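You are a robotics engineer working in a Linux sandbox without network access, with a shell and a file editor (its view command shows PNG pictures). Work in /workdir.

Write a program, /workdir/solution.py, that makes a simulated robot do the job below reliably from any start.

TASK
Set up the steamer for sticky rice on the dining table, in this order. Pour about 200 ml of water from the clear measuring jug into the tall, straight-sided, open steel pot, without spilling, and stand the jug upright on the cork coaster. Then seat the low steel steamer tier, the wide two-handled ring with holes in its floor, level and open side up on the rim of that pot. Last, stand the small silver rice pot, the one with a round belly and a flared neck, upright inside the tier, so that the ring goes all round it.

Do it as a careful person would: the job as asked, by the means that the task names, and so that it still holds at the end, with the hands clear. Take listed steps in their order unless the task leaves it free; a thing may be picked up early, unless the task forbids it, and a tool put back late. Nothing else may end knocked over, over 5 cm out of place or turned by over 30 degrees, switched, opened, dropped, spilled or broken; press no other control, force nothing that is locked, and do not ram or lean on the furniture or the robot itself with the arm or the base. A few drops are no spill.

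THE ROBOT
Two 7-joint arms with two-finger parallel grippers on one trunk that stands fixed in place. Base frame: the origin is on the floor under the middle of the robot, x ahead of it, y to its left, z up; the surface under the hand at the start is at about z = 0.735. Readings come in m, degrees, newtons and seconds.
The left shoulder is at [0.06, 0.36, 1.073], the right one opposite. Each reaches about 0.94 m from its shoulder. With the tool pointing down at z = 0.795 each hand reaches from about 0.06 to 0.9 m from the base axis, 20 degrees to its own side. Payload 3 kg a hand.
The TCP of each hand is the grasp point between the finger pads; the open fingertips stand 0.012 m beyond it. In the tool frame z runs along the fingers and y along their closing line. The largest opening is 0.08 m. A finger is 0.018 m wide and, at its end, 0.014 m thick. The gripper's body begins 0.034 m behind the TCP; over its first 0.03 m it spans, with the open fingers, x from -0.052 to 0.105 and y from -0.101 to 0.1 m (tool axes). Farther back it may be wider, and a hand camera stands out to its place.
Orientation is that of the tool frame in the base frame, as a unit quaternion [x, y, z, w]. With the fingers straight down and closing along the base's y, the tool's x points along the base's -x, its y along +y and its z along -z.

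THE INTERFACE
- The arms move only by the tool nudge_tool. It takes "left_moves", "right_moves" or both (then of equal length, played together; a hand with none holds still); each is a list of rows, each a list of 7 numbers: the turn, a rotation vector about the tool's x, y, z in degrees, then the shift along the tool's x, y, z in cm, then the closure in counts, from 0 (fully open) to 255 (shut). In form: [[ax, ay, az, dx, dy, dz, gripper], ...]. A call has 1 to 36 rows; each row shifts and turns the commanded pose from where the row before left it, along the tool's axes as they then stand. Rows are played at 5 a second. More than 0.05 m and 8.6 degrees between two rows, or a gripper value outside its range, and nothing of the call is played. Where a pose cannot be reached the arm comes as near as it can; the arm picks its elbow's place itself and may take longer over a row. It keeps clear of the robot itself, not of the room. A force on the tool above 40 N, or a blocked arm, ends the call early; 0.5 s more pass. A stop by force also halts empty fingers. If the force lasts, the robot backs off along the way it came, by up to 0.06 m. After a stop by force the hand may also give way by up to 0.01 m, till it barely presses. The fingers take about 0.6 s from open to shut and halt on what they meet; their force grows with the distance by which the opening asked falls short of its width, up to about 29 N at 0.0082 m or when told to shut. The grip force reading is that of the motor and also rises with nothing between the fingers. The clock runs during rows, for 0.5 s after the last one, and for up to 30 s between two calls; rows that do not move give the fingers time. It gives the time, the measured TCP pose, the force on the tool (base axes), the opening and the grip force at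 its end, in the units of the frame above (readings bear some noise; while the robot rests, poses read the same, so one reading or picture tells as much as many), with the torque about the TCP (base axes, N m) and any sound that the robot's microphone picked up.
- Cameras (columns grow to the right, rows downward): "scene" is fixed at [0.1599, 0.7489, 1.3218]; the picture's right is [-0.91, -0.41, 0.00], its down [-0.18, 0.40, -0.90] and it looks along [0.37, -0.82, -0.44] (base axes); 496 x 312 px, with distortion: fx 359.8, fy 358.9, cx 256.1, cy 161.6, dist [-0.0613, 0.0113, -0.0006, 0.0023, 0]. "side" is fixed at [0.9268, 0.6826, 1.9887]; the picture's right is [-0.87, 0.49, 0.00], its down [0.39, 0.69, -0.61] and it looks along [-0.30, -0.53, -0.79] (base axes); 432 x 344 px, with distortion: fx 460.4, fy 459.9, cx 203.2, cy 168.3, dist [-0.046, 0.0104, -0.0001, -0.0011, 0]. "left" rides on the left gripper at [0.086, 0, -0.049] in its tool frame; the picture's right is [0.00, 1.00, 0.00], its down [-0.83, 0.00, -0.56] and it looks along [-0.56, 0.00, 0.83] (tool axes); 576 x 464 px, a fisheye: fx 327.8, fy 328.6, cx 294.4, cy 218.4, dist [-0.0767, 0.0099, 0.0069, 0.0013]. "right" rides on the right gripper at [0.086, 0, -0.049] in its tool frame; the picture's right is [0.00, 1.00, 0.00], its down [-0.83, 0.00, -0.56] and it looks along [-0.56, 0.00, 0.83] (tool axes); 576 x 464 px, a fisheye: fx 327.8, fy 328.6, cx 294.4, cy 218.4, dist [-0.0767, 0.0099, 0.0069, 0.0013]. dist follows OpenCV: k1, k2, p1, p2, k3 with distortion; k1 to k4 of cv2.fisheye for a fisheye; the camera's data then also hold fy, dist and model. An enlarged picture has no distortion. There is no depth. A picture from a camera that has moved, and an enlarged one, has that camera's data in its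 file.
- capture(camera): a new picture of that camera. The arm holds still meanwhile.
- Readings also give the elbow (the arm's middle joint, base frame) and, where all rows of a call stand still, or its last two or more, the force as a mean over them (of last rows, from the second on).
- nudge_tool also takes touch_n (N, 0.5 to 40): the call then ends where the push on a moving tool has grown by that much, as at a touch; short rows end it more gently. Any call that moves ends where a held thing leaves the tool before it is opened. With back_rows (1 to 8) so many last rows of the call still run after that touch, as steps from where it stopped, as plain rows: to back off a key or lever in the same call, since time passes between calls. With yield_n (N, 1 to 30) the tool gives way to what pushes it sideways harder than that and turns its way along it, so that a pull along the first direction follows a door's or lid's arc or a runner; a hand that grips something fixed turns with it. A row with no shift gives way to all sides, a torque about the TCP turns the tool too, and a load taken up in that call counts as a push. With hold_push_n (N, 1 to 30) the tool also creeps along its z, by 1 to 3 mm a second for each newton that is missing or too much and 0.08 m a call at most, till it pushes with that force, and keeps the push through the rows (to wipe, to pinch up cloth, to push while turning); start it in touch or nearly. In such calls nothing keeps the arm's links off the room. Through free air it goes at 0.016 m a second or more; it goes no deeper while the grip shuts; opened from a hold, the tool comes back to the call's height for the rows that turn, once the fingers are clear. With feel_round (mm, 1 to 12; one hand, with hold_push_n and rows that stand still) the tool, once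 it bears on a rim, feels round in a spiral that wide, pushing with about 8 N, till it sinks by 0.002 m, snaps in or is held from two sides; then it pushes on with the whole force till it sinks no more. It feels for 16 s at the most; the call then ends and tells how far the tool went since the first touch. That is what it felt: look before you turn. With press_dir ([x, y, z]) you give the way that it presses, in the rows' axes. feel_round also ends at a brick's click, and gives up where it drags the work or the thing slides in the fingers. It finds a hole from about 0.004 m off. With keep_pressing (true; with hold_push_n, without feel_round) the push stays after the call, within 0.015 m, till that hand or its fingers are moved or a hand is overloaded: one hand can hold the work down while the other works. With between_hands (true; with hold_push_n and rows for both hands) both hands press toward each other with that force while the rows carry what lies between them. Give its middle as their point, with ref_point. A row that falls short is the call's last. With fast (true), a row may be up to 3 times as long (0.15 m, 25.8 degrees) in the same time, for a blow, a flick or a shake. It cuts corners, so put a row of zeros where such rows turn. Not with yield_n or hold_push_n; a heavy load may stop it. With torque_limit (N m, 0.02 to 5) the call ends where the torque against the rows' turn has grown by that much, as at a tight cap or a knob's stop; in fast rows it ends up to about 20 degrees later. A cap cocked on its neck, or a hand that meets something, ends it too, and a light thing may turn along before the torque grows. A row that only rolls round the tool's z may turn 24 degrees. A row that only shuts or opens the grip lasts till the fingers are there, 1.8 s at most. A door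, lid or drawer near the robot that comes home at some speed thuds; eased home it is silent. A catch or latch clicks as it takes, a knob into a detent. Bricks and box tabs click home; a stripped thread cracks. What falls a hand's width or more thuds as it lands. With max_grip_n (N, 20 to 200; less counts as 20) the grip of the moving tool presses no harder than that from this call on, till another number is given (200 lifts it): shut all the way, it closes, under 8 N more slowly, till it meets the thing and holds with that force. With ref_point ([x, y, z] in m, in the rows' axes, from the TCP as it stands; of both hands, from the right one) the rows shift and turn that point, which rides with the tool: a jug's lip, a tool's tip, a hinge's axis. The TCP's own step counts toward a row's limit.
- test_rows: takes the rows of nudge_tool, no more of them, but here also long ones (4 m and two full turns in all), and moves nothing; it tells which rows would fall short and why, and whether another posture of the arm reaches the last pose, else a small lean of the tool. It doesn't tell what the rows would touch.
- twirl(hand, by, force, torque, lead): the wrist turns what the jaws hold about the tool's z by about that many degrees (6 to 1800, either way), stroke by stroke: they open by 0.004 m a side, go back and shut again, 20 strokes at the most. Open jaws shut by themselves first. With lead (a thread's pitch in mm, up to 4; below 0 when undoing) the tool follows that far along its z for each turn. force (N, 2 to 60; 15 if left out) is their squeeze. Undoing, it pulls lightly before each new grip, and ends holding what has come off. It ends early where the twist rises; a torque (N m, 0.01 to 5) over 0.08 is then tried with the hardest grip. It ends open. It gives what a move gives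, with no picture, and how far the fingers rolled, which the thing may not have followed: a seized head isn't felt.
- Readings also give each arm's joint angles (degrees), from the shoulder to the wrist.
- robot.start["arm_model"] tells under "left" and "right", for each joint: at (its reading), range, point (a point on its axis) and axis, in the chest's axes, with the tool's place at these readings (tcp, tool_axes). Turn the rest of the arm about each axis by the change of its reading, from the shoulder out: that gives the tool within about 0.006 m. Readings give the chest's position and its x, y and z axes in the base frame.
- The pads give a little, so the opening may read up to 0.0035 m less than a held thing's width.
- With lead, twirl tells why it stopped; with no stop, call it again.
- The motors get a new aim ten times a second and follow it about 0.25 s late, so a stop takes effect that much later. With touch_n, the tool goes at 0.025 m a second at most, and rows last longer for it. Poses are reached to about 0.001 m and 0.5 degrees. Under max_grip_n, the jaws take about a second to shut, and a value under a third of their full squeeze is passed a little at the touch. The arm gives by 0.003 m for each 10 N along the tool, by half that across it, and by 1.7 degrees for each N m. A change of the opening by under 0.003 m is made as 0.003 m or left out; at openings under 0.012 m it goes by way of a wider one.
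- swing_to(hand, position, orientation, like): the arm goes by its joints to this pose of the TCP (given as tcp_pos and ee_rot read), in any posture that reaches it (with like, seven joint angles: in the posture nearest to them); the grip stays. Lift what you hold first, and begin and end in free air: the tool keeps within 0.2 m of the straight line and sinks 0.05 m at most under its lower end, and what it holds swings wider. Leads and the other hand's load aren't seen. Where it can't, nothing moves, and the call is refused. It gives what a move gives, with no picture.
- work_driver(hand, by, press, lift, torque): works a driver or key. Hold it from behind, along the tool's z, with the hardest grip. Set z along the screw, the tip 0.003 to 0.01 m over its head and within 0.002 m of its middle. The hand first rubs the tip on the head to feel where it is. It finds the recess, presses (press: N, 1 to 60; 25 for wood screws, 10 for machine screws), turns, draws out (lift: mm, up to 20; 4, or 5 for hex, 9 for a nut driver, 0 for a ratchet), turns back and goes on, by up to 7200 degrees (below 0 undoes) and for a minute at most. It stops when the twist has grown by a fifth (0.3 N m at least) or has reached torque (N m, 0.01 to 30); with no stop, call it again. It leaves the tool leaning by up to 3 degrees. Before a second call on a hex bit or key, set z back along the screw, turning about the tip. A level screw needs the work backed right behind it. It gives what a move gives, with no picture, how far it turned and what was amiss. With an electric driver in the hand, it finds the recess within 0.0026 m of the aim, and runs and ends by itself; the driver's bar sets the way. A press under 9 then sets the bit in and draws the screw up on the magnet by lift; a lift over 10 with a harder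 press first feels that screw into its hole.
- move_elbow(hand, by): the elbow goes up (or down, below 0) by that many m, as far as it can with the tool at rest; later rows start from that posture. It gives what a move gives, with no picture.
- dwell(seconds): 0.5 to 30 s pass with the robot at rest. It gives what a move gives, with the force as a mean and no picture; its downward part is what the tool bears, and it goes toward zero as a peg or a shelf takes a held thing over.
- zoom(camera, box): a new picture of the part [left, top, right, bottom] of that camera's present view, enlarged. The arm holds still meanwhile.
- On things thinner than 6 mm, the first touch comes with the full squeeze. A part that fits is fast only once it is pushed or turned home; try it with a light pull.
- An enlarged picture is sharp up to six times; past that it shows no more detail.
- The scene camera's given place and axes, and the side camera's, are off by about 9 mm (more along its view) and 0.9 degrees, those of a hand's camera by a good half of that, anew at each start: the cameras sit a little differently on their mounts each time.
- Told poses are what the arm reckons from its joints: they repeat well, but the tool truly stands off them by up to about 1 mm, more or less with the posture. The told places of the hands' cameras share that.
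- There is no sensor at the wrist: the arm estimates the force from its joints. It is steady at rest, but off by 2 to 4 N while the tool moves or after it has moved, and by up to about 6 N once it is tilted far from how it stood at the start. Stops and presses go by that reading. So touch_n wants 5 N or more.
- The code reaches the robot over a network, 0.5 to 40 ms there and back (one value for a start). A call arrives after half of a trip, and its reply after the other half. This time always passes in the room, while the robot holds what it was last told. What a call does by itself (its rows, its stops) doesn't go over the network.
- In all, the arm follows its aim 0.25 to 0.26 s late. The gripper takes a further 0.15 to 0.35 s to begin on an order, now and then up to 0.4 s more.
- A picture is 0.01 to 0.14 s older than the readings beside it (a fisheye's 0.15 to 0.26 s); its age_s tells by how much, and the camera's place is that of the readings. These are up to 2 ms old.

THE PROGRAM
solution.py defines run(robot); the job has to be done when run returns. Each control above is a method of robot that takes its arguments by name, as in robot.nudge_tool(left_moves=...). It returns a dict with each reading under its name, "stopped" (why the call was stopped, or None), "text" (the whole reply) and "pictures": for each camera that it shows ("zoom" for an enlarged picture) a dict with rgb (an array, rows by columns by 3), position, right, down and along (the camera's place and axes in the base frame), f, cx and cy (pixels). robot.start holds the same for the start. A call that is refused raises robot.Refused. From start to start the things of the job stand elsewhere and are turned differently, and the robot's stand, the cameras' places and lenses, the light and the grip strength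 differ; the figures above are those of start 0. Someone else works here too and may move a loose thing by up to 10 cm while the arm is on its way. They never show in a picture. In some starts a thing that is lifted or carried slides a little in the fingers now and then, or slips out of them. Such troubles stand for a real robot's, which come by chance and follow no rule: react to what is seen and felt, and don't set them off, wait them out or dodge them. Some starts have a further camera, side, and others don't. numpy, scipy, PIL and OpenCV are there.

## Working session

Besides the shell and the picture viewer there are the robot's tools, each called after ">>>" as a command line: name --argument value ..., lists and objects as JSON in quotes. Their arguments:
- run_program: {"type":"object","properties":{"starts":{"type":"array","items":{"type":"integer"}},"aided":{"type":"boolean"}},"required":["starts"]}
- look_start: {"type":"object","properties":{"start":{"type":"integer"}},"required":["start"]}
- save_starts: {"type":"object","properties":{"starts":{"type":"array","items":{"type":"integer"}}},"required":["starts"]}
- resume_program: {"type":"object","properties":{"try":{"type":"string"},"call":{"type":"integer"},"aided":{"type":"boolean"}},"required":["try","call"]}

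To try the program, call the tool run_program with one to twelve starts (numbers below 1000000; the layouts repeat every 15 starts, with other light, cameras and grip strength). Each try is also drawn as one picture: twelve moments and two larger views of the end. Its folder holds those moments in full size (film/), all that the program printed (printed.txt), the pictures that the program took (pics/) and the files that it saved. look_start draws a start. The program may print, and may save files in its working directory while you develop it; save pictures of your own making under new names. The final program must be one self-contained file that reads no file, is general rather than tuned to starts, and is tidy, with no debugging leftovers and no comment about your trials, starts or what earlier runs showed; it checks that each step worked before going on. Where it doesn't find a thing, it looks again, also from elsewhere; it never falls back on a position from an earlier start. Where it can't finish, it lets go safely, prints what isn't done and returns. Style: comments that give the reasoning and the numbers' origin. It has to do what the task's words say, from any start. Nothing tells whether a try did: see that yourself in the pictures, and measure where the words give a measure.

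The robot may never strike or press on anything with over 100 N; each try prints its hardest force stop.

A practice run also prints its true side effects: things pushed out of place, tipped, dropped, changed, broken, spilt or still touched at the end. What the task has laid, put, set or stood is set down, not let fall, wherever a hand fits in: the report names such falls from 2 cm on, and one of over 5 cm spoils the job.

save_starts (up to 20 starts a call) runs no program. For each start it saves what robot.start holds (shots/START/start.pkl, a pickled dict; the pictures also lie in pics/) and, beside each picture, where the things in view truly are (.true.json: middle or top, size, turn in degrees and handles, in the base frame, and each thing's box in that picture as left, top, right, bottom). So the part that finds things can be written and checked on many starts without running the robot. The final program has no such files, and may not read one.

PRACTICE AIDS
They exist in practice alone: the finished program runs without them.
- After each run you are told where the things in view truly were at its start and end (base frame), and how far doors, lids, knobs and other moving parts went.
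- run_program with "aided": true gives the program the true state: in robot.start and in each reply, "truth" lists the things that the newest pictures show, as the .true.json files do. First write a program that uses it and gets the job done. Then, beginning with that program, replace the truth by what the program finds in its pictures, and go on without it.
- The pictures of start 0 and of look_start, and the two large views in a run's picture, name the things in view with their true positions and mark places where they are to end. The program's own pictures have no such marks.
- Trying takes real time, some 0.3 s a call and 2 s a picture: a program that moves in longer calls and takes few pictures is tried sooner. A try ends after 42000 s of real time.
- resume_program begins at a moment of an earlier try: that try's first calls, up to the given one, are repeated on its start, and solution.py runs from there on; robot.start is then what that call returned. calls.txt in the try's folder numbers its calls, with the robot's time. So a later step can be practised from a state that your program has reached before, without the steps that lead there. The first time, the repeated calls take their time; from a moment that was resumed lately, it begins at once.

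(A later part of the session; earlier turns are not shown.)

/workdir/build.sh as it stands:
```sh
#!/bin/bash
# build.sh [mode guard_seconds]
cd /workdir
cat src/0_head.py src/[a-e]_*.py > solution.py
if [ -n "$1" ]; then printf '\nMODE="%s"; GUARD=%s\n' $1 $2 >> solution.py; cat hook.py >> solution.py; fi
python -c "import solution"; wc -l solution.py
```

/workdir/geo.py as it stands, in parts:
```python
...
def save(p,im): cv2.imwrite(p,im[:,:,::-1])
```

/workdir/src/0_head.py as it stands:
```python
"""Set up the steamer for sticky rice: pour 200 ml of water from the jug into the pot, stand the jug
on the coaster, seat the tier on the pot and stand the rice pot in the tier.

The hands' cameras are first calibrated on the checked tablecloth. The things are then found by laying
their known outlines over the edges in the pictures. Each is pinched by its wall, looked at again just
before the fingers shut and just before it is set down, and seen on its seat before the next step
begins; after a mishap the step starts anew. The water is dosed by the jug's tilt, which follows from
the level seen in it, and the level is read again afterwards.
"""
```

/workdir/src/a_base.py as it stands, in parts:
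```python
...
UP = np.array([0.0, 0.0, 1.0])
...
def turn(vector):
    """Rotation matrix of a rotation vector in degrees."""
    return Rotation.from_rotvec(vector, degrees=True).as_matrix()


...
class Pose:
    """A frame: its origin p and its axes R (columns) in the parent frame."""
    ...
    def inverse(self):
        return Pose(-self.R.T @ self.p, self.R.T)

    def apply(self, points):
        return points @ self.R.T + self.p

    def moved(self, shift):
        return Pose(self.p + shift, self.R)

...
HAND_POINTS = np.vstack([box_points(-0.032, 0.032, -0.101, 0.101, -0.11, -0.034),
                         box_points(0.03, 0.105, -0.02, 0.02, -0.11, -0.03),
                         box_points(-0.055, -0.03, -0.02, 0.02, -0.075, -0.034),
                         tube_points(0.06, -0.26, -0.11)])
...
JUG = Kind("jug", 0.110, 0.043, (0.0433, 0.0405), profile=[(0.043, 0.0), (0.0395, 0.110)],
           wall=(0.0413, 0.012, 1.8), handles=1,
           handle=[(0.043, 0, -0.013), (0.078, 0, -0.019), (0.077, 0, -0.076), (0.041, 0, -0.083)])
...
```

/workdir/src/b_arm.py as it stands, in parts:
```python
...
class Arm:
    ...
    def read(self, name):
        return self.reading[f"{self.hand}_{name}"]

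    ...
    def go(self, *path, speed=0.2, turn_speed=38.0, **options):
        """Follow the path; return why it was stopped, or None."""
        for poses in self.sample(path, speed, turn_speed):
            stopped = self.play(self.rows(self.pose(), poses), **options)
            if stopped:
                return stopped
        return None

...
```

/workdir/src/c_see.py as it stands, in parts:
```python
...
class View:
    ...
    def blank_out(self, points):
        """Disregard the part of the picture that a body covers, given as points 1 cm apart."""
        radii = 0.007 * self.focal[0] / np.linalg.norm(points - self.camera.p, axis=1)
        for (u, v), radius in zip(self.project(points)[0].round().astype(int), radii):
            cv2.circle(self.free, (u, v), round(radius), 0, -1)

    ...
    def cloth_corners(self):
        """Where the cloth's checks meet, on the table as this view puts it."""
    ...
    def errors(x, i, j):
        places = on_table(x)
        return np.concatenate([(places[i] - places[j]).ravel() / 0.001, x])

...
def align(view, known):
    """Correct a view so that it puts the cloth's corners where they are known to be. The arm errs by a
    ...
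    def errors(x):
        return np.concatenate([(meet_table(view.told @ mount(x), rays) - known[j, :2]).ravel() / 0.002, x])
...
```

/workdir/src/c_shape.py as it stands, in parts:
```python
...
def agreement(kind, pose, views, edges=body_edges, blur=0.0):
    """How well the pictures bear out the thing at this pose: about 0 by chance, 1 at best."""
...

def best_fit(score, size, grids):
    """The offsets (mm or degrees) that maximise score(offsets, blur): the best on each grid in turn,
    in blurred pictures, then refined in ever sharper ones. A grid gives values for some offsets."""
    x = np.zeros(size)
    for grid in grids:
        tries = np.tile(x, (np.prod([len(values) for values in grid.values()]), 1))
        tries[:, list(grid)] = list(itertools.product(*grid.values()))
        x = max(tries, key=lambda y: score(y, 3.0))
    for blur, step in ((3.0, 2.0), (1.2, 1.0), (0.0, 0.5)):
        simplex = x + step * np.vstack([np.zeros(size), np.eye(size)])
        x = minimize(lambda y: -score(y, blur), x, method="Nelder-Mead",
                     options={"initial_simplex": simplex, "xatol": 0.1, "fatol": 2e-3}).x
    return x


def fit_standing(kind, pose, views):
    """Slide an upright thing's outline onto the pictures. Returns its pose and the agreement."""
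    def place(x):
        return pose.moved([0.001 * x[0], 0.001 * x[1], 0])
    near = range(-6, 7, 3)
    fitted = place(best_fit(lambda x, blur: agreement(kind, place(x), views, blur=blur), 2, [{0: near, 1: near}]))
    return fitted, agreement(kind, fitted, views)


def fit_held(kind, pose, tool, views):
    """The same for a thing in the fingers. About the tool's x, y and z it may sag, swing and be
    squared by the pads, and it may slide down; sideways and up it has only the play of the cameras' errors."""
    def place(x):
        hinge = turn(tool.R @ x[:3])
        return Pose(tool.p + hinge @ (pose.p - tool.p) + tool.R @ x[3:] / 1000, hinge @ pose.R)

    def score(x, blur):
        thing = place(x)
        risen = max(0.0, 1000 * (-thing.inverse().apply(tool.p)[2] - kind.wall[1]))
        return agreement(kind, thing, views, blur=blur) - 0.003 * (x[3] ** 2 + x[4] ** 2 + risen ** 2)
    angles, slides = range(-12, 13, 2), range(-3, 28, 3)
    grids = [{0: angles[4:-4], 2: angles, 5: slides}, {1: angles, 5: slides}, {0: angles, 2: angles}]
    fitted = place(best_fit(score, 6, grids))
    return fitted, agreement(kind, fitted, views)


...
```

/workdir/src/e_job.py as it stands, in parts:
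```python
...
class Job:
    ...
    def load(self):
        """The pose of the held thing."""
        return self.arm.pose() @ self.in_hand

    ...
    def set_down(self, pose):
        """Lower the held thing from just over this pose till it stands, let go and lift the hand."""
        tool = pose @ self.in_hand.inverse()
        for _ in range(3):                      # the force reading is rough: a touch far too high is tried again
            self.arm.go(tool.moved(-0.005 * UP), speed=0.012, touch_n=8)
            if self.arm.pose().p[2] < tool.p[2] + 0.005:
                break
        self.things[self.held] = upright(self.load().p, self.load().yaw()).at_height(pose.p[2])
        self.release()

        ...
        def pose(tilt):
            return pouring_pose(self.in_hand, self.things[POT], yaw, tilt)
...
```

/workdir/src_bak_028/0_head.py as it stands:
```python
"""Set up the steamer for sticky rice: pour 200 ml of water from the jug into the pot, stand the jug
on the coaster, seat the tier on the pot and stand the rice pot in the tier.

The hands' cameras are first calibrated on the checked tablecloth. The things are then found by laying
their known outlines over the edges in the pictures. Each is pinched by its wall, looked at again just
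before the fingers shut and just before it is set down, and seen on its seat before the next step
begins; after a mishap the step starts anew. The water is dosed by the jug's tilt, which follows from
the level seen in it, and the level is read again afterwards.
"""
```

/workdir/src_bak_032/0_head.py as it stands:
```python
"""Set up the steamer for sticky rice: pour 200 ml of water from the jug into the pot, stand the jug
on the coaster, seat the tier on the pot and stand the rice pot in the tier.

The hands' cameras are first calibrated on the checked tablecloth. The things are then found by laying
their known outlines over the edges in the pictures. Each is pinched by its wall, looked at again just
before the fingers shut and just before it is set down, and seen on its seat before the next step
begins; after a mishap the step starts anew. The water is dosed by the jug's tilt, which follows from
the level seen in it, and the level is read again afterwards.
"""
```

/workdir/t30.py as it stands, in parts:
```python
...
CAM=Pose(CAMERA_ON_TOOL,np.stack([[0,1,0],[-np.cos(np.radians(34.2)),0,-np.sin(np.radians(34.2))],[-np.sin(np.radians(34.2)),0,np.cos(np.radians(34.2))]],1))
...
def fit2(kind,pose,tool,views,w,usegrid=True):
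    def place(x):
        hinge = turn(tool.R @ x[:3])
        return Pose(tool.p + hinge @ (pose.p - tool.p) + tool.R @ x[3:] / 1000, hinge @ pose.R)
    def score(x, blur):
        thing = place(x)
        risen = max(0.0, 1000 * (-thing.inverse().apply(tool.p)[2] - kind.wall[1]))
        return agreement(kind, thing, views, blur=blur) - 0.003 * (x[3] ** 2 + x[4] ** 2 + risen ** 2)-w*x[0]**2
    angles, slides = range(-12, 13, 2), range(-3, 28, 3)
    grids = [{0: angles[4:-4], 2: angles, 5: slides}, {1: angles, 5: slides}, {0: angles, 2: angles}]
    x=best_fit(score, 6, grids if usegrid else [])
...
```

```bash
cd /workdir && for r in runs/027_* runs/029_* runs/030_* runs/031_*; do awk -v r=$r '/\] set_down/{f=1;s=0;next} f&&/STOP/{s++} f&&/\] release/{print s, $NF; f=0}' $r/log.txt; done | awk '{printf "%s %.3f\n",$1,$2}' | sort | uniq -c
python - <<'E'
p='src/c_shape.py'; s=open(p).read()
a=s.index('def best_fit'); b=s.index('def fit_standing')
s=s[:a]+'''def refine(score, x, stages):
    """Climb from the offsets x to the nearest peak of score(offsets, blur), stage by stage: (blur, step)."""
    for blur, step in stages:
        simplex = x + step * np.vstack([np.zeros(len(x)), np.eye(len(x))])
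        x = minimize(lambda y: -score(y, blur), x, method="Nelder-Mead",
                     options={"initial_simplex": simplex, "xatol": 0.1, "fatol": 2e-3}).x
    return x


def best_fit(score, size, grids):
    """The offsets (mm or degrees) that maximise score(offsets, blur): the best on each grid in turn,
    in blurred pictures, then refined in ever sharper ones. A grid gives values for some offsets.
    Blur lets a bolder edge nearby draw the fit away, so a sharp fit from no offsets competes with it."""
    x = np.zeros(size)
    for grid in grids:
        tries = np.tile(x, (np.prod([len(values) for values in grid.values()]), 1))
        tries[:, list(grid)] = list(itertools.product(*grid.values()))
        x = max(tries, key=lambda y: score(y, 3.0))
    stages = ((3.0, 2.0), (1.2, 1.0), (0.0, 0.5))
    return max(refine(score, x, stages), refine(score, np.zeros(size), stages[1:]), key=lambda y: score(y, 0.0))


'''+s[b:]
old='''        thing = place(x)
        risen = max(0.0, 1000 * (-thing.inverse().apply(tool.p)[2] - kind.wall[1]))
        return agreement(kind, thing, views, blur=blur) - 0.003 * (x[3] ** 2 + x[4] ** 2 + risen ** 2)
'''
new='''        thing = place(x)
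        depth = -thing.inverse().apply(tool.p)[2]               # of the pinch; at -12 mm the pads end
        beyond = 1000 * (depth - np.clip(depth, -0.005, kind.wall[1]))
        return agreement(kind, thing, views, blur=blur) - 0.003 * (x[3] ** 2 + x[4] ** 2 + beyond ** 2)
'''
assert old in s; s=s.replace(old,new)
old='''squared by the pads, and it may slide down; sideways and up it has only the play of the cameras' errors."""'''
new='''squared by the pads, and it may slide down to the fingertips; beyond that it has only the play of
    the cameras' errors."""'''
assert old in s; s=s.replace(old,new)
open(p,'w').write(s)
p='src/e_job.py'; s=open(p).read()
old='''        for _ in range(3):                      # the force reading is rough: a touch far too high is tried again
            self.arm.go(tool.moved(-0.005 * UP), speed=0.012, touch_n=8)
            if self.arm.pose().p[2] < tool.p[2] + 0.005:
                break
'''
new='''        for deeper in (0.005, 0.015, 0.03):     # go on if no touch is felt, or one that comes far too high
            touched = self.arm.go(tool.moved(-deeper * UP), speed=0.012, touch_n=8)
            if touched and self.arm.pose().p[2] < tool.p[2] + 0.005:
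                break
'''
assert old in s; s=s.replace(old,new)
open(p,'w').write(s)
E
./build.sh; cat > t31.py <<'E'
from t30 import *
import time
V=load('032_start111')
known=np.vstack([v.cloth_corners() for v in list(V.values())[:10]])
rng=np.random.default_rng(0)
for own,z,w in (('103_left','104_zoom','097_right'),('156_left','157_zoom','122_right')):
    W=V[w]; align(W,known)
    Z=V[z]; Z.mount=W.mount; Z.camera=Z.told@Z.mount
    tool=V[own].told@CAM.inverse(); Z.blank_out(tool.apply(HAND_POINTS)); vs=[V[own],Z]
    for k in range(12):
        ih=Pose([0,0,rng.uniform(0,0.004)],turn(rng.normal(0,2,3)))@nom; t=time.time()
        p,s=fit_held(JUG,tool@ih,tool,vs); h=tool.inverse()@p
        print(own,np.degrees(np.arcsin(-ih.R[:2,2])),'%s d%.0f s%.3f  %.1fs'%(np.degrees(np.arcsin(-h.R[:2,2])),-1000*h.inverse().p[2],s,time.time()-t),flush=True)
E
python t31.py
```

```text
      1 0 0.849
      1 0 0.850
      2 0 0.999
     12 0 1.000
      3 0 1.001
      6 0 1.002
      2 1 0.850
      6 1 0.851
     16 1 0.852
      9 1 0.853
      5 1 0.854
      1 1 0.878
      8 1 0.879
      5 1 0.880
      5 1 1.002
      6 1 1.003
      8 1 1.004
      3 1 1.073
     28 1 1.074
      4 1 1.075
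      1 3 0.883
1204 solution.py
103_left [1.3 2.1] [-0.9  2.2] d10 s0.361  1.3s
103_left [2.6 1.1] [-0.9  3.4] d10 s0.311  1.3s
103_left [-1.2  4.3] [-1.1  3.6] d10 s0.320  1.3s
103_left [-2.4  2.3] [-4.   1.5] d9 s0.319  1.3s
103_left [0.7 2.4] [-1.3  2.4] d11 s0.378  1.3s
103_left [-1.3 -0.9] [-1.   3.5] d10 s0.317  1.3s
103_left [-1.4  1.6] [-1.2  2.3] d11 s0.371  1.3s
103_left [-2.   1.4] [-2.   2.1] d11 s0.317  1.4s
103_left [0.4 0.7] [-3.6  0.1] d9 s0.327  1.2s
103_left [1.5 2.1] [0.5 4.2] d12 s0.317  1.3s
103_left [ 2.7 -1.2] [-1.2  2.3] d10 s0.371  1.4s
103_left [2.8 2.5] [-0.   2.8] d10 s0.323  1.3s
156_left [ 0.7 -0.8] [0.2 3.4] d12 s0.320  1.4s
156_left [-2.6  0.5] [-3. -0.] d13 s0.330  1.2s
156_left [-2.3  0.4] [0.6 2.6] d13 s0.305  1.2s
156_left [3.5 4.1] [4.8 4.2] d8 s0.298  1.3s
156_left [3.1 2.4] [4.  3.8] d9 s0.295  1.4s
156_left [0.  6.2] [4.  3.7] d10 s0.292  1.3s
156_left [3.8 2.9] [0.3 3.4] d12 s0.315  1.3s
156_left [ 0.  -0.1] [-0.7  2.1] d13 s0.370  1.4s
156_left [-0.7  3.1] [0.1 3.3] d13 s0.314  1.4s
156_left [1.1 0.6] [-0.5  2.2] d13 s0.356  1.4s
156_left [-0.6 -1.6] [-0.7  2.2] d13 s0.371  1.4s
156_left [0.4 3.3] [-0.1  2.5] d12 s0.340  1.4s
```

```bash
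cd /workdir && sed -i 's/for deeper in (0.005, 0.015, 0.03):    /for deeper in (0.008, 0.018, 0.03):    /; s/tool.moved(-deeper \* UP), speed=0.012/tool.moved(-deeper * UP), speed=0.01/' src/e_job.py && ./build.sh && grep -n -A8 "def set_down" solution.py; ls -l --time-style=full-iso runs/032_*/calls.txt runs/028_*/calls.txt | awk '{print $6,$7,$9}'; (timeout 280 python t21.py 031_start81 030_start85 030_start99 > v/a.txt 2>&1 &  timeout 280 python t21.py 030_start82 030_start91 030_start98 > v/b.txt 2>&1; wait); cat v/a.txt v/b.txt
```

```text
1204 solution.py
1027:    def set_down(self, pose):
1028-        """Lower the held thing from just over this pose till it stands, let go and lift the hand."""
1029-        tool = pose @ self.in_hand.inverse()
1030-        for deeper in (0.008, 0.018, 0.03):     # go on if no touch is felt, or one that comes far too high
1031-            touched = self.arm.go(tool.moved(-deeper * UP), speed=0.01, touch_n=8)
1032-            if touched and self.arm.pose().p[2] < tool.p[2] + 0.005:
1033-                break
1034-        self.things[self.held] = upright(self.load().p, self.load().yaw()).at_height(pose.p[2])
1035-        self.release()
1970-01-01 00:00:00.000000000 runs/028_start100/calls.txt
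1970-01-01 00:00:00.000000000 runs/028_start101/calls.txt
1970-01-01 00:00:00.000000000 runs/028_start102/calls.txt
1970-01-01 00:00:00.000000000 runs/028_start103/calls.txt
1970-01-01 00:00:00.000000000 runs/028_start104/calls.txt
1970-01-01 00:00:00.000000000 runs/028_start105/calls.txt
1970-01-01 00:00:00.000000000 runs/028_start106/calls.txt
1970-01-01 00:00:00.000000000 runs/028_start107/calls.txt
1970-01-01 00:00:00.000000000 runs/028_start108/calls.txt
1970-01-01 00:00:00.000000000 runs/028_start109/calls.txt
1970-01-01 00:00:00.000000000 runs/032_start110/calls.txt
1970-01-01 00:00:00.000000000 runs/032_start111/calls.txt
1970-01-01 00:00:00.000000000 runs/032_start112/calls.txt
1970-01-01 00:00:00.000000000 runs/032_start113/calls.txt
1970-01-01 00:00:00.000000000 runs/032_start114/calls.txt
031_start81 19 coaster stand [0.87, 0.76, 0.18, 0.17, 0.26]
030_start85 18 coaster stand [1.0, 0.93, 0.21, 0.21, 0.23]
030_start85 31 tier held [6.51, 6.38, 0.51, 0.5, 0.89]
030_start99 18 coaster stand [0.42, 0.35, 0.21, 0.22, 0.22]
('coaster', 'stand') 9 mean [0.82, 0.79, 0.37, 0.37, 0.23] min [0.42, 0.35, 0.18, 0.17, 0.21] max [1.61, 1.58, 0.62, 0.62, 0.26]
('coaster', 'stand wrong place') 5 mean [128.18, 128.65, 0.08, 0.08, 0.23] min [120.4, 120.49, 0.03, 0.03, 0.22] max [133.97, 133.82, 0.11, 0.11, 0.26]
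('jug', 'held') 12 mean [3.71, 3.83, 0.39, 0.4, 1.3] min [1.75, 2.52, 0.33, 0.35, 1.2] max [6.0, 5.05, 0.48, 0.49, 1.44]
('jug', 'stand') 13 mean [2.58, 2.79, 0.41, 0.41, 0.28] min [0.5, 0.5, 0.28, 0.28, 0.25] max [4.56, 4.84, 0.53, 0.53, 0.36]
('pot', 'stand') 6 mean [1.2, 1.19, 0.34, 0.34, 0.13] min [0.14, 0.14, 0.3, 0.3, 0.12] max [1.95, 1.9, 0.4, 0.4, 0.14]
('rice pot', 'held') 9 mean [1.74, 1.75, 0.47, 0.47, 2.01] min [1.38, 1.47, 0.36, 0.37, 1.81] max [2.26, 2.25, 0.56, 0.56, 2.28]
('rice pot', 'stand') 14 mean [1.79, 1.76, 0.47, 0.47, 0.34] min [0.52, 0.52, 0.38, 0.38, 0.29] max [2.79, 2.7, 0.58, 0.58, 0.38]
('rice pot', 'stand wrong place') 1 mean [75.35, 78.74, 0.01, 0.02, 0.43] min [75.35, 78.74, 0.01, 0.02, 0.43] max [75.35, 78.74, 0.01, 0.02, 0.43]
('tier', 'held') 9 mean [2.89, 2.72, 0.54, 0.55, 0.94] min [1.1, 1.11, 0.47, 0.5, 0.83] max [6.51, 6.38, 0.62, 0.62, 1.11]
('tier', 'stand') 21 mean [1.37, 1.38, 0.55, 0.55, 0.2] min [0.29, 0.29, 0.4, 0.4, 0.11] max [3.69, 3.65, 0.66, 0.66, 0.26]
030_start82 32 pot stand [2.05, 2.11, 0.25, 0.25, 0.13]
030_start82 33 pot stand [2.07, 2.1, 0.25, 0.25, 0.13]
030_start98 18 coaster stand [1.07, 0.86, 0.24, 0.24, 0.22]
030_start98 19 coaster stand [1.09, 0.85, 0.24, 0.24, 0.22]
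('coaster', 'stand') 10 mean [1.54, 1.08, 0.36, 0.37, 0.23] min [0.44, 0.4, 0.24, 0.24, 0.22] max [5.25, 1.66, 0.59, 0.59, 0.25]
('coaster', 'stand wrong place') 2 mean [129.19, 129.19, 0.05, 0.05, 0.24] min [121.06, 121.06, 0.03, 0.03, 0.24] max [137.32, 137.32, 0.08, 0.08, 0.25]
('jug', 'held') 12 mean [2.79, 3.01, 0.5, 0.5, 1.26] min [1.33, 1.33, 0.31, 0.32, 1.19] max [4.22, 4.37, 0.63, 0.63, 1.39]
('jug', 'stand') 12 mean [3.13, 3.14, 0.44, 0.44, 0.27] min [1.23, 1.25, 0.35, 0.35, 0.24] max [5.45, 5.45, 0.54, 0.54, 0.29]
('pot', 'stand') 7 mean [2.0, 1.99, 0.31, 0.31, 0.13] min [1.5, 1.37, 0.25, 0.25, 0.12] max [2.7, 2.65, 0.36, 0.36, 0.15]
('rice pot', 'held') 10 mean [1.53, 1.48, 0.43, 0.43, 1.94] min [1.15, 0.86, 0.33, 0.35, 1.78] max [1.87, 1.88, 0.48, 0.48, 2.11]
('rice pot', 'stand') 15 mean [1.52, 1.53, 0.46, 0.46, 0.33] min [0.64, 0.62, 0.35, 0.35, 0.3] max [3.32, 3.33, 0.57, 0.57, 0.36]
('tier', 'held') 9 mean [3.18, 2.97, 0.51, 0.52, 0.94] min [2.4, 2.18, 0.4, 0.48, 0.83] max [4.22, 4.2, 0.57, 0.57, 1.15]
('tier', 'stand') 21 mean [1.96, 1.97, 0.56, 0.56, 0.2] min [0.48, 0.46, 0.38, 0.38, 0.12] max [5.28, 5.29, 0.7, 0.7, 0.25]
```

```bash
cd /workdir && ./build.sh dry 1800
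```

```text
1285 solution.py
```

>>> run_program --starts '[81,82,85,92]' --aided true

```text
start 81: the program ran to its end; ended at 256 s after 154 calls; force stops 0; side effects: none; picture: runs/033_start81/film.png
truly, at the start (base frame, m): measuring jug middle [0.449, -0.047, 0.79], turned 143.0 degrees; steamer pot middle [0.74, 0.08, 0.83], turned 90.0 degrees; cork coaster middle [0.46, 0.09, 0.738], turned 90.0 degrees; steamer tier middle [0.441, -0.335, 0.774], turned -107.0 degrees; sticky rice pot middle [0.599, 0.339, 0.806], turned 68.0 degrees
truly, at the end (base frame, m): measuring jug middle [0.439, 0.101, 0.796], turned 151.0 degrees; steamer pot middle [0.74, 0.08, 0.83], turned 90.0 degrees; cork coaster middle [0.46, 0.09, 0.738], turned 90.0 degrees; steamer tier middle [0.74, 0.08, 0.964], turned -65.0 degrees; sticky rice pot middle [0.738, 0.079, 1.001], turned 67.0 degrees
The steamer is set up, with about 0 of the jug's 275 ml in the pot.
Not done: that is not the 200 ml asked for.

start 82: the program ran to its end; ended at 275 s after 172 calls; force stops 0; side effects: none; picture: runs/033_start82/film.png
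truly, at the start (base frame, m): measuring jug middle [0.55, -0.01, 0.79], turned 90.0 degrees; steamer pot middle [0.79, 0.08, 0.83], turned 90.0 degrees; cork coaster middle [0.51, 0.09, 0.738], turned 90.0 degrees; steamer tier middle [0.454, -0.379, 0.774], turned 86.0 degrees; sticky rice pot middle [0.541, 0.228, 0.806], turned -14.0 degrees
truly, at the end (base frame, m): measuring jug middle [0.529, 0.092, 0.796], turned 0.0 degrees; steamer pot middle [0.79, 0.08, 0.83], turned 90.0 degrees; cork coaster middle [0.51, 0.09, 0.738], turned 90.0 degrees; steamer tier middle [0.789, 0.079, 0.964], turned 140.0 degrees; sticky rice pot middle [0.789, 0.08, 1.001], turned -17.0 degrees
Starting the step anew: the rice pot has been moved.
The steamer is set up, with about 0 of the jug's 236 ml in the pot.
Not done: that is not the 200 ml asked for.

start 85: the program ran to its end; ended at 269 s after 173 calls; force stops 0; side effects: none; picture: runs/033_start85/film.png
truly, at the start (base frame, m): measuring jug middle [0.521, 0.075, 0.79], turned -68.0 degrees; steamer pot middle [0.74, 0.13, 0.83], turned 90.0 degrees; cork coaster middle [0.392, -0.012, 0.738], turned -98.0 degrees; steamer tier middle [0.426, -0.234, 0.774], turned -3.0 degrees; sticky rice pot middle [0.535, 0.291, 0.806], turned 7.0 degrees; plastic box lid middle [0.725, -0.625, 0.988], turned 130.0 degrees
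truly, at the end (base frame, m): measuring jug middle [0.407, -0.024, 0.796], turned -37.0 degrees; steamer pot middle [0.74, 0.13, 0.83], turned 90.0 degrees; cork coaster middle [0.392, -0.012, 0.738], turned -98.0 degrees; steamer tier middle [0.741, 0.129, 0.964], turned 34.0 degrees; sticky rice pot middle [0.741, 0.13, 1.001], turned 16.0 degrees
Starting the step anew: the tier has been moved.
The steamer is set up, with about 0 of the jug's 262 ml in the pot.
Not done: that is not the 200 ml asked for.

start 92: the program ran to its end; ended at 245 s after 151 calls; force stops 0; side effects: none; picture: runs/033_start92/film.png
truly, at the start (base frame, m): measuring jug middle [0.5, 0.09, 0.79], turned 90.0 degrees; steamer pot middle [0.717, 0.199, 0.83], turned -95.0 degrees; cork coaster middle [0.46, 0.19, 0.738], turned 90.0 degrees; steamer tier middle [0.427, -0.199, 0.774], turned 73.0 degrees; sticky rice pot middle [0.489, 0.333, 0.806], turned 177.0 degrees; plastic box lid middle [0.725, -0.575, 0.988], turned 130.0 degrees; autumn mug middle [0.688, -0.439, 0.788], turned -130.0 degrees
truly, at the end (base frame, m): measuring jug middle [0.46, 0.17, 0.796], turned -83.0 degrees; steamer pot middle [0.717, 0.199, 0.83], turned -95.0 degrees; cork coaster middle [0.46, 0.19, 0.738], turned 90.0 degrees; steamer tier middle [0.715, 0.199, 0.964], turned 124.0 degrees; sticky rice pot middle [0.715, 0.2, 1.001], turned 173.0 degrees
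The steamer is set up, with about 0 of the jug's 285 ml in the pot.
Not done: that is not the 200 ml asked for.
```

```bash
cd /workdir && for r in runs/033_*; do awk '/\] set_down/{f=1} f{print} f&&/\] release/{f=0}' $r/log.txt | sed 's/the force on.*got//' | cut -c1-230; done; ./build.sh && awk 'length>115' solution.py; cp solution.py solution_v3.py; rm -rf src_bak_034; cp -r src src_bak_034
python - <<'E'
from PIL import Image
ims=[Image.open(f'/workdir/runs/032_start{s}/film.png').crop((0,600,640,1000)) for s in (110,112,113,114)]
m=Image.new('RGB',(1280,800))
for i,im in enumerate(ims): m.paste(im,(640*(i%2),400*(i//2)))
m.save('/workdir/v/m.png')
E
```

```text
[126 #67 r468] set_down  left 
[129 #68 r475] STOP stopped in row 11 (left hand):  {'left_wrist_force': [-0.4, -0.4, -2.6], 'left_opening': 0.005, 'right_wrist_force': [0.0, -0.4, -0.1], 'right_opening': 0.042}
[129 #68 r475] release left z 0.8519
[183 #107 r612] set_down  right 
[186 #108 r619] STOP stopped in row 10 (right hand):  {'left_wrist_force': [-0.5, 0.4, -0.3], 'left_opening': 0.042, 'right_wrist_force': [-1.1, -1.4, -2.2], 'right_opening': 0.003}
[186 #108 r619] release right z 1.0036
[241 #146 r851] set_down  left 
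[244 #147 r860] STOP stopped in row 10 (left hand):  {'left_wrist_force': [-1.4, -2.1, 1.0], 'left_opening': 0.0045, 'right_wrist_force': [-1.2, -0.1, 0.0], 'right_opening': 0.042}
[244 #147 r860] release left z 1.0741
[118 #64 r429] set_down  left 
[120 #65 r435] STOP stopped in row 9 (left hand):  {'left_wrist_force': [0.1, 1.4, -1.9], 'left_opening': 0.0058, 'right_wrist_force': [-1.9, -1.5, 0.0], 'right_opening': 0.0419}
[120 #65 r435] release left z 0.8532
[178 #107 r581] set_down  right 
[181 #108 r589] STOP stopped in row 12 (right hand):  {'left_wrist_force': [1.2, 0.2, -1.3], 'left_opening': 0.0426, 'right_wrist_force': [-1.1, -1.5, -2.5], 'right_opening': 0.0029}
[181 #108 r589] release right z 1.0034
[260 #164 r956] set_down  left 
[263 #165 r965] STOP stopped in row 10 (left hand):  {'left_wrist_force': [0.3, 1.1, 0.3], 'left_opening': 0.0029, 'right_wrist_force': [-2.1, -0.7, 1.7], 'right_opening': 0.0419}
[263 #165 r965] release left z 1.0738
[119 #64 r461] set_down  left 
[121 #65 r467] STOP stopped in row 8 (left hand):  {'left_wrist_force': [-0.4, 0.8, -1.9], 'left_opening': 0.0035, 'right_wrist_force': [-1.8, -0.9, -0.6], 'right_opening': 0.042}
[121 #65 r467] release left z 0.8535
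[196 #123 r750] set_down  right 
[198 #124 r760] STOP stopped in row 11 (right hand):  {'left_wrist_force': [1.4, 0.9, -0.4], 'left_opening': 0.0426, 'right_wrist_force': [-0.2, 1.0, -3.8], 'right_opening': 0.0029}
[198 #124 r760] release right z 1.0045
[255 #165 r1001] set_down  left 
[257 #166 r1015] STOP stopped in row 10 (left hand):  {'left_wrist_force': [0.8, 0.4, 1.2], 'left_opening': 0.0038, 'right_wrist_force': [-1.0, -0.2, -0.4], 'right_opening': 0.042}
[257 #166 r1015] release left z 1.0743
[118 #64 r429] set_down  left 
[121 #65 r436] STOP stopped in row 9 (left hand):  {'left_wrist_force': [0.3, 1.6, -0.9], 'left_opening': 0.0047, 'right_wrist_force': [-1.9, 2.4, -1.3], 'right_opening': 0.0421}
[121 #65 r436] release left z 0.8523
[174 #104 r570] set_down  right 
[176 #105 r578] STOP stopped in row 11 (right hand):  {'left_wrist_force': [0.7, 1.3, 2.3], 'left_opening': 0.0428, 'right_wrist_force': [-1.7, 1.5, -1.8], 'right_opening': 0.0029}
[176 #105 r578] release right z 1.0023
[232 #143 r773] set_down  left 
[234 #144 r785] STOP stopped in row 9 (left hand):  {'left_wrist_force': [1.0, 0.5, 2.4], 'left_opening': 0.0029, 'right_wrist_force': [-1.8, 2.1, -1.1], 'right_opening': 0.0418}
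[234 #144 r785] release left z 1.0745
1204 solution.py
```

View /workdir/v/m.png

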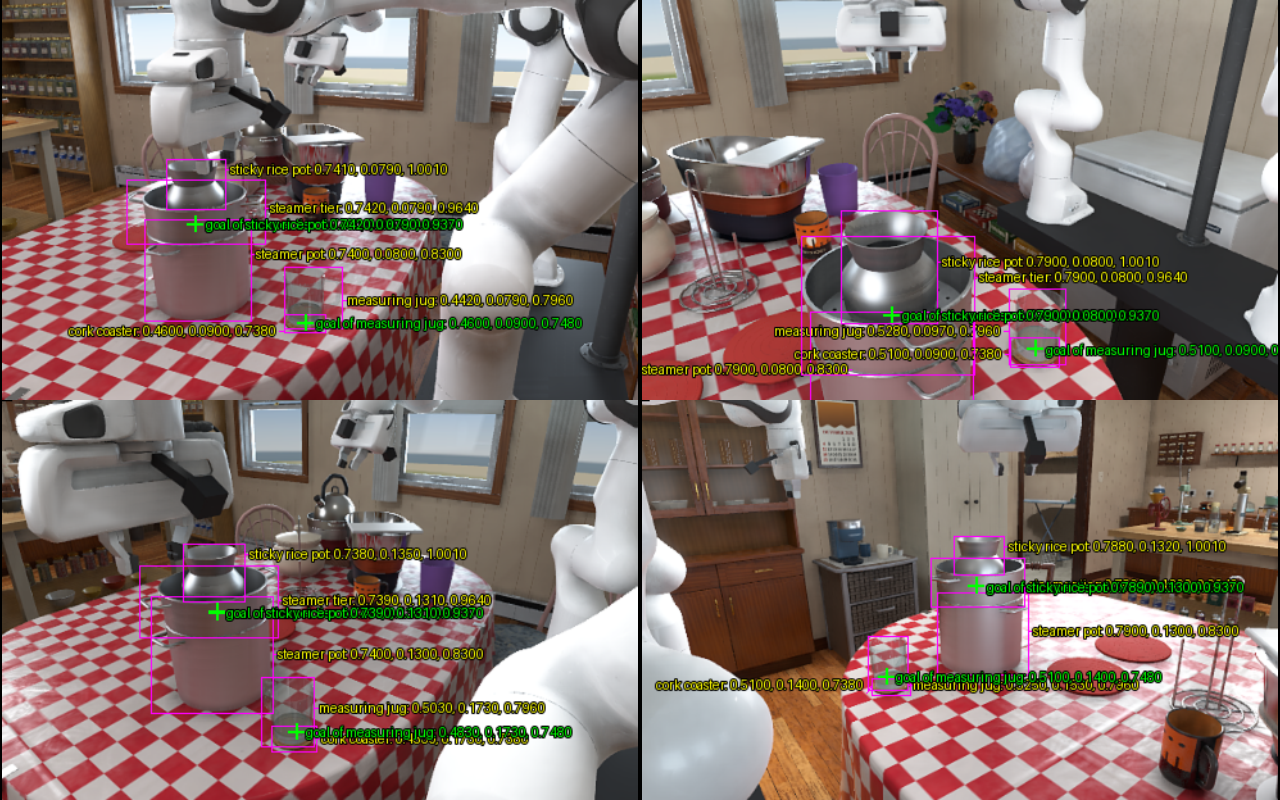

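>>> run_program --starts '[115,116,117,118,119,120]'

```text
start 115: the program ran to its end; ended at 379 s after 208 calls; force stops 0; side effects: none; picture: runs/034_start115/film.png
truly, at the start (base frame, m): measuring jug middle [0.522, 0.075, 0.79], turned -68.0 degrees; steamer pot middle [0.74, 0.13, 0.83], turned 90.0 degrees; cork coaster middle [0.392, -0.012, 0.738], turned -98.0 degrees; steamer tier middle [0.426, -0.234, 0.774], turned -3.0 degrees; sticky rice pot middle [0.535, 0.291, 0.806], turned 7.0 degrees
truly, at the end (base frame, m): measuring jug middle [0.406, -0.021, 0.796], turned -37.0 degrees; steamer pot middle [0.74, 0.13, 0.83], turned 90.0 degrees; cork coaster middle [0.392, -0.012, 0.738], turned -98.0 degrees; steamer tier middle [0.739, 0.132, 0.964], turned 34.0 degrees; sticky rice pot middle [0.74, 0.134, 1.001], turned 14.0 degrees
The steamer is set up, with about 149 of the jug's 239 ml in the pot.
Not done: that is not the 200 ml asked for.

start 116: the program ran to its end; ended at 284 s after 173 calls; force stops 0; side effects: none; picture: runs/034_start116/film.png
truly, at the start (base frame, m): measuring jug middle [0.55, 0.04, 0.79], turned 90.0 degrees; steamer pot middle [0.79, 0.13, 0.83], turned 90.0 degrees; cork coaster middle [0.51, 0.14, 0.738], turned 90.0 degrees; steamer tier middle [0.527, -0.206, 0.774], turned 162.0 degrees; sticky rice pot middle [0.684, 0.385, 0.806], turned 167.0 degrees
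truly, at the end (base frame, m): measuring jug middle [0.519, 0.156, 0.796], turned 61.0 degrees; steamer pot middle [0.79, 0.13, 0.83], turned 90.0 degrees; cork coaster middle [0.51, 0.14, 0.738], turned 90.0 degrees; steamer tier middle [0.79, 0.13, 0.964], turned 171.0 degrees; sticky rice pot middle [0.792, 0.132, 1.001], turned 172.0 degrees
The steamer is set up, with about 194 of the jug's 250 ml in the pot.

start 117: the program ran to its end; ended at 310 s after 196 calls; force stops 0; side effects: none; picture: runs/034_start117/film.png
truly, at the start (base frame, m): measuring jug middle [0.399, -0.018, 0.79], turned 84.0 degrees; steamer pot middle [0.74, 0.13, 0.83], turned 90.0 degrees; cork coaster middle [0.46, 0.14, 0.738], turned 90.0 degrees; steamer tier middle [0.434, -0.343, 0.774], turned -177.0 degrees; sticky rice pot middle [0.54, 0.26, 0.806], turned 90.0 degrees
truly, at the end (base frame, m): measuring jug middle [0.477, 0.139, 0.796], turned -6.0 degrees; steamer pot middle [0.74, 0.13, 0.83], turned 90.0 degrees; cork coaster middle [0.46, 0.14, 0.738], turned 90.0 degrees; steamer tier middle [0.738, 0.132, 0.964], turned -109.0 degrees; sticky rice pot middle [0.739, 0.133, 1.001], turned 86.0 degrees
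Starting the step anew: the left arm did not get there (stopped in row 6 (left hand): the held thing left the tool; the commanded pose is now the measured one).
The steamer is set up, with about 194 of the jug's 256 ml in the pot.

start 118: the program ran to its end; ended at 293 s after 185 calls; force stops 0; side effects: none; picture: runs/034_start118/film.png
truly, at the start (base frame, m): measuring jug middle [0.46, 0.005, 0.79], turned 10.0 degrees; steamer pot middle [0.69, 0.13, 0.83], turned 90.0 degrees; cork coaster middle [0.41, 0.14, 0.738], turned 90.0 degrees; steamer tier middle [0.553, -0.23, 0.774], turned 90.0 degrees; sticky rice pot middle [0.481, 0.33, 0.806], turned 80.0 degrees
truly, at the end (base frame, m): measuring jug middle [0.418, 0.159, 0.796], turned 67.0 degrees; steamer pot middle [0.69, 0.13, 0.83], turned 90.0 degrees; cork coaster middle [0.41, 0.14, 0.738], turned 90.0 degrees; steamer tier middle [0.689, 0.131, 0.964], turned 79.0 degrees; sticky rice pot middle [0.688, 0.133, 1.001], turned 91.0 degrees
Starting the step anew: the rice pot has been moved.
The steamer is set up, with about 194 of the jug's 260 ml in the pot.

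start 119: the program ran to its end; ended at 289 s after 178 calls; force stops 0; side effects: none; picture: runs/034_start119/film.png
truly, at the start (base frame, m): measuring jug middle [0.417, 0.017, 0.79], turned -172.0 degrees; steamer pot middle [0.74, 0.13, 0.83], turned 90.0 degrees; cork coaster middle [0.46, 0.14, 0.738], turned 90.0 degrees; steamer tier middle [0.537, -0.205, 0.774], turned 11.0 degrees; sticky rice pot middle [0.54, 0.26, 0.806], turned 90.0 degrees
truly, at the end (base frame, m): measuring jug middle [0.441, 0.144, 0.796], turned 175.0 degrees; steamer pot middle [0.74, 0.13, 0.83], turned 90.0 degrees; cork coaster middle [0.46, 0.14, 0.738], turned 90.0 degrees; steamer tier middle [0.738, 0.131, 0.964], turned 39.0 degrees; sticky rice pot middle [0.738, 0.131, 1.001], turned 85.0 degrees
The steamer is set up, with about 209 of the jug's 261 ml in the pot.

start 120: the program ran to its end; ended at 285 s after 176 calls; force stops 0; side effects: none; picture: runs/034_start120/film.png
truly, at the start (base frame, m): measuring jug middle [0.5, 0.04, 0.79], turned 90.0 degrees; steamer pot middle [0.74, 0.13, 0.83], turned 90.0 degrees; cork coaster middle [0.46, 0.14, 0.738], turned 90.0 degrees; steamer tier middle [0.522, -0.221, 0.774], turned -22.0 degrees; sticky rice pot middle [0.521, 0.311, 0.806], turned -76.0 degrees
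truly, at the end (base frame, m): measuring jug middle [0.475, 0.15, 0.796], turned 37.0 degrees; steamer pot middle [0.74, 0.13, 0.83], turned 90.0 degrees; cork coaster middle [0.46, 0.14, 0.738], turned 90.0 degrees; steamer tier middle [0.741, 0.13, 0.964], turned -29.0 degrees; sticky rice pot middle [0.743, 0.131, 1.001], turned -70.0 degrees
The steamer is set up, with about 201 of the jug's 288 ml in the pot.
```

```bash
cd /workdir; ls runs/034_start115/pics | grep -v json | tr '\n' ' '; echo; sed -n 48,112p runs/034_start115/calls.txt | awk '{printf "%s:%s:%s  ",$1,$2,$4}'; echo; echo; awk '{printf "%s:%s:%s  ",$1,$2,$4}' runs/034_start117/calls.txt | cut -c700-
```

```text
000_left.png 000_right.png 000_scene.png 000_side.png 006_left.png 010_left.png 014_left.png 018_left.png 023_right.png 027_right.png 031_right.png 035_right.png 040_right.png 044_left.png 045_zoom.png 046_zoom.png 051_left.png 052_zoom.png 056_left.png 057_zoom.png 063_left.png 064_zoom.png 068_left.png 069_zoom.png 077_left.png 078_zoom.png 091_left.png 092_zoom.png 100_left.png 101_zoom.png 113_left.png 114_zoom.png 121_left.png 122_zoom.png 134_left.png 135_zoom.png 139_left.png 140_zoom.png 143_left.png 144_zoom.png 152_left.png 153_zoom.png 154_zoom.png 158_left.png 161_right.png 162_zoom.png 163_zoom.png 167_right.png 168_zoom.png 172_right.png 173_zoom.png 178_right.png 179_zoom.png 184_left.png 186_right.png 187_zoom.png 190_right.png 191_zoom.png 199_right.png 200_zoom.png 201_zoom.png 204_right.png 207_left.png 208_zoom.png 213_left.png 214_zoom.png 217_left.png 218_zoom.png 223_left.png 224_zoom.png 228_left.png 229_zoom.png 232_left.png 233_zoom.png 241_left.png 242_zoom.png 
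48:97.9:nudge_tool  49:99.0:dwell  50:99.0:capture  51:99.0:zoom  52:102.8:dwell  53:103.8:dwell  54:103.8:capture  55:103.9:zoom  56:105.1:test_rows  57:110.4:nudge_tool  58:115.8:nudge_tool  59:118.5:nudge_tool  60:119.5:dwell  61:119.5:capture  62:119.5:zoom  63:123.7:nudge_tool  64:125.2:dwell  65:127.3:nudge_tool  66:129.9:dwell  67:131.8:nudge_tool  68:137.1:nudge_tool  69:142.4:nudge_tool  70:145.0:dwell  71:146.0:dwell  72:146.0:capture  73:146.0:zoom  74:147.4:test_rows  75:153.2:nudge_tool  76:158.9:nudge_tool  77:161.7:nudge_tool  78:162.7:dwell  79:162.7:capture  80:162.7:zoom  81:165.7:nudge_tool  82:167.2:dwell  83:168.9:nudge_tool  84:171.5:dwell  85:173.6:nudge_tool  86:179.5:nudge_tool  87:185.2:nudge_tool  88:187.8:dwell  89:188.8:dwell  90:188.8:capture  91:188.8:zoom  92:190.1:test_rows  93:195.9:nudge_tool  94:201.6:nudge_tool  95:204.3:nudge_tool  96:205.3:dwell  97:205.3:capture  98:205.4:zoom  99:208.3:nudge_tool  100:209.9:dwell  101:211.6:nudge_tool  102:214.1:dwell  103:216.2:nudge_tool  104:222.0:nudge_tool  105:227.7:nudge_tool  106:230.2:dwell  107:231.2:dwell  108:231.2:capture  109:231.3:zoom  110:235.3:nudge_tool  111:236.4:dwell  112:236.4:capture  

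42:85.5:nudge_tool  43:86.5:dwell  44:86.5:capture  45:86.5:zoom  46:88.3:nudge_tool  47:90.2:nudge_tool  48:91.7:nudge_tool  49:93.4:nudge_tool  50:95.7:nudge_tool  51:99.6:nudge_tool  52:100.9:nudge_tool  53:101.9:dwell  54:101.9:capture  55:105.7:nudge_tool  56:106.7:dwell  57:106.7:capture  58:106.7:zoom  59:108.8:zoom  60:108.9:test_rows  61:112.2:nudge_tool  62:113.2:dwell  63:113.2:capture  64:113.3:zoom  65:116.4:nudge_tool  66:117.5:dwell  67:117.5:capture  68:117.5:zoom  69:119.3:nudge_tool  70:121.2:nudge_tool  71:124.9:nudge_tool  72:125.9:dwell  73:125.9:capture  74:125.9:zoom  75:129.6:dwell  76:130.6:dwell  77:130.6:capture  78:130.6:zoom  79:131.9:test_rows  80:137.3:nudge_tool  81:140.0:nudge_tool  82:141.0:dwell  83:141.0:capture  84:141.0:zoom  85:145.2:nudge_tool  86:146.7:dwell  87:148.8:nudge_tool  88:151.3:dwell  89:153.2:nudge_tool  90:158.5:nudge_tool  91:161.0:dwell  92:162.0:dwell  93:162.0:capture  94:162.1:zoom  95:167.2:nudge_tool  96:169.3:nudge_tool  97:170.3:dwell  98:170.3:capture  99:171.4:dwell  100:171.4:capture  101:171.4:zoom  102:177.3:nudge_tool  103:178.3:dwell  104:178.3:capture  105:178.4:zoom  106:181.4:nudge_tool  107:183.7:nudge_tool  108:185.4:nudge_tool  109:187.7:nudge_tool  110:193.2:nudge_tool  111:194.2:dwell  112:194.2:capture  113:194.3:zoom  114:194.5:zoom  115:198.8:nudge_tool  116:199.8:dwell  117:199.8:capture  118:204.2:nudge_tool  119:205.2:dwell  120:205.2:capture  121:205.2:zoom  122:205.5:zoom  123:205.6:test_rows  124:208.7:nudge_tool  125:209.7:dwell  126:209.7:capture  127:209.7:zoom  128:213.5:nudge_tool  129:214.5:dwell  130:214.5:capture  131:214.6:zoom  132:216.3:nudge_tool  133:218.2:nudge_tool  134:221.9:nudge_tool  135:222.9:dwell  136:222.9:capture  137:223.0:zoom  138:229.6:nudge_tool  139:231.5:nudge_tool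  140:232.5:dwell  141:232.6:capture  142:233.6:dwell  143:233.6:capture  144:233.6:zoom  145:236.2:nudge_tool  146:237.3:dwell  147:237.3:capture  148:237.3:zoom  149:239.4:nudge_tool  150:242.2:nudge_tool  151:243.7:nudge_tool  152:246.0:nudge_tool  153:249.1:nudge_tool  154:250.1:dwell  155:250.1:capture  156:250.1:zoom  157:250.4:zoom  158:253.0:nudge_tool  159:254.0:dwell  160:254.0:capture  161:257.8:nudge_tool  162:258.8:dwell  163:258.8:capture  164:258.8:zoom  165:259.3:test_rows  166:264.6:nudge_tool  167:265.6:dwell  168:265.6:capture  169:265.6:zoom  170:269.5:nudge_tool  171:270.5:dwell  172:270.5:capture  173:270.5:zoom  174:272.4:nudge_tool  175:274.3:nudge_tool  176:279.0:nudge_tool  177:280.0:dwell  178:280.0:capture  179:280.0:zoom  180:285.6:nudge_tool  181:286.6:dwell  182:286.7:capture  183:286.7:zoom  184:291.5:nudge_tool  185:292.5:dwell  186:292.5:capture  187:292.6:zoom  188:296.0:nudge_tool  189:298.4:nudge_tool  190:299.9:nudge_tool  191:302.2:nudge_tool  192:305.7:nudge_tool  193:306.7:dwell  194:306.7:capture  195:306.7:zoom  196:310.2:nudge_tool  
```

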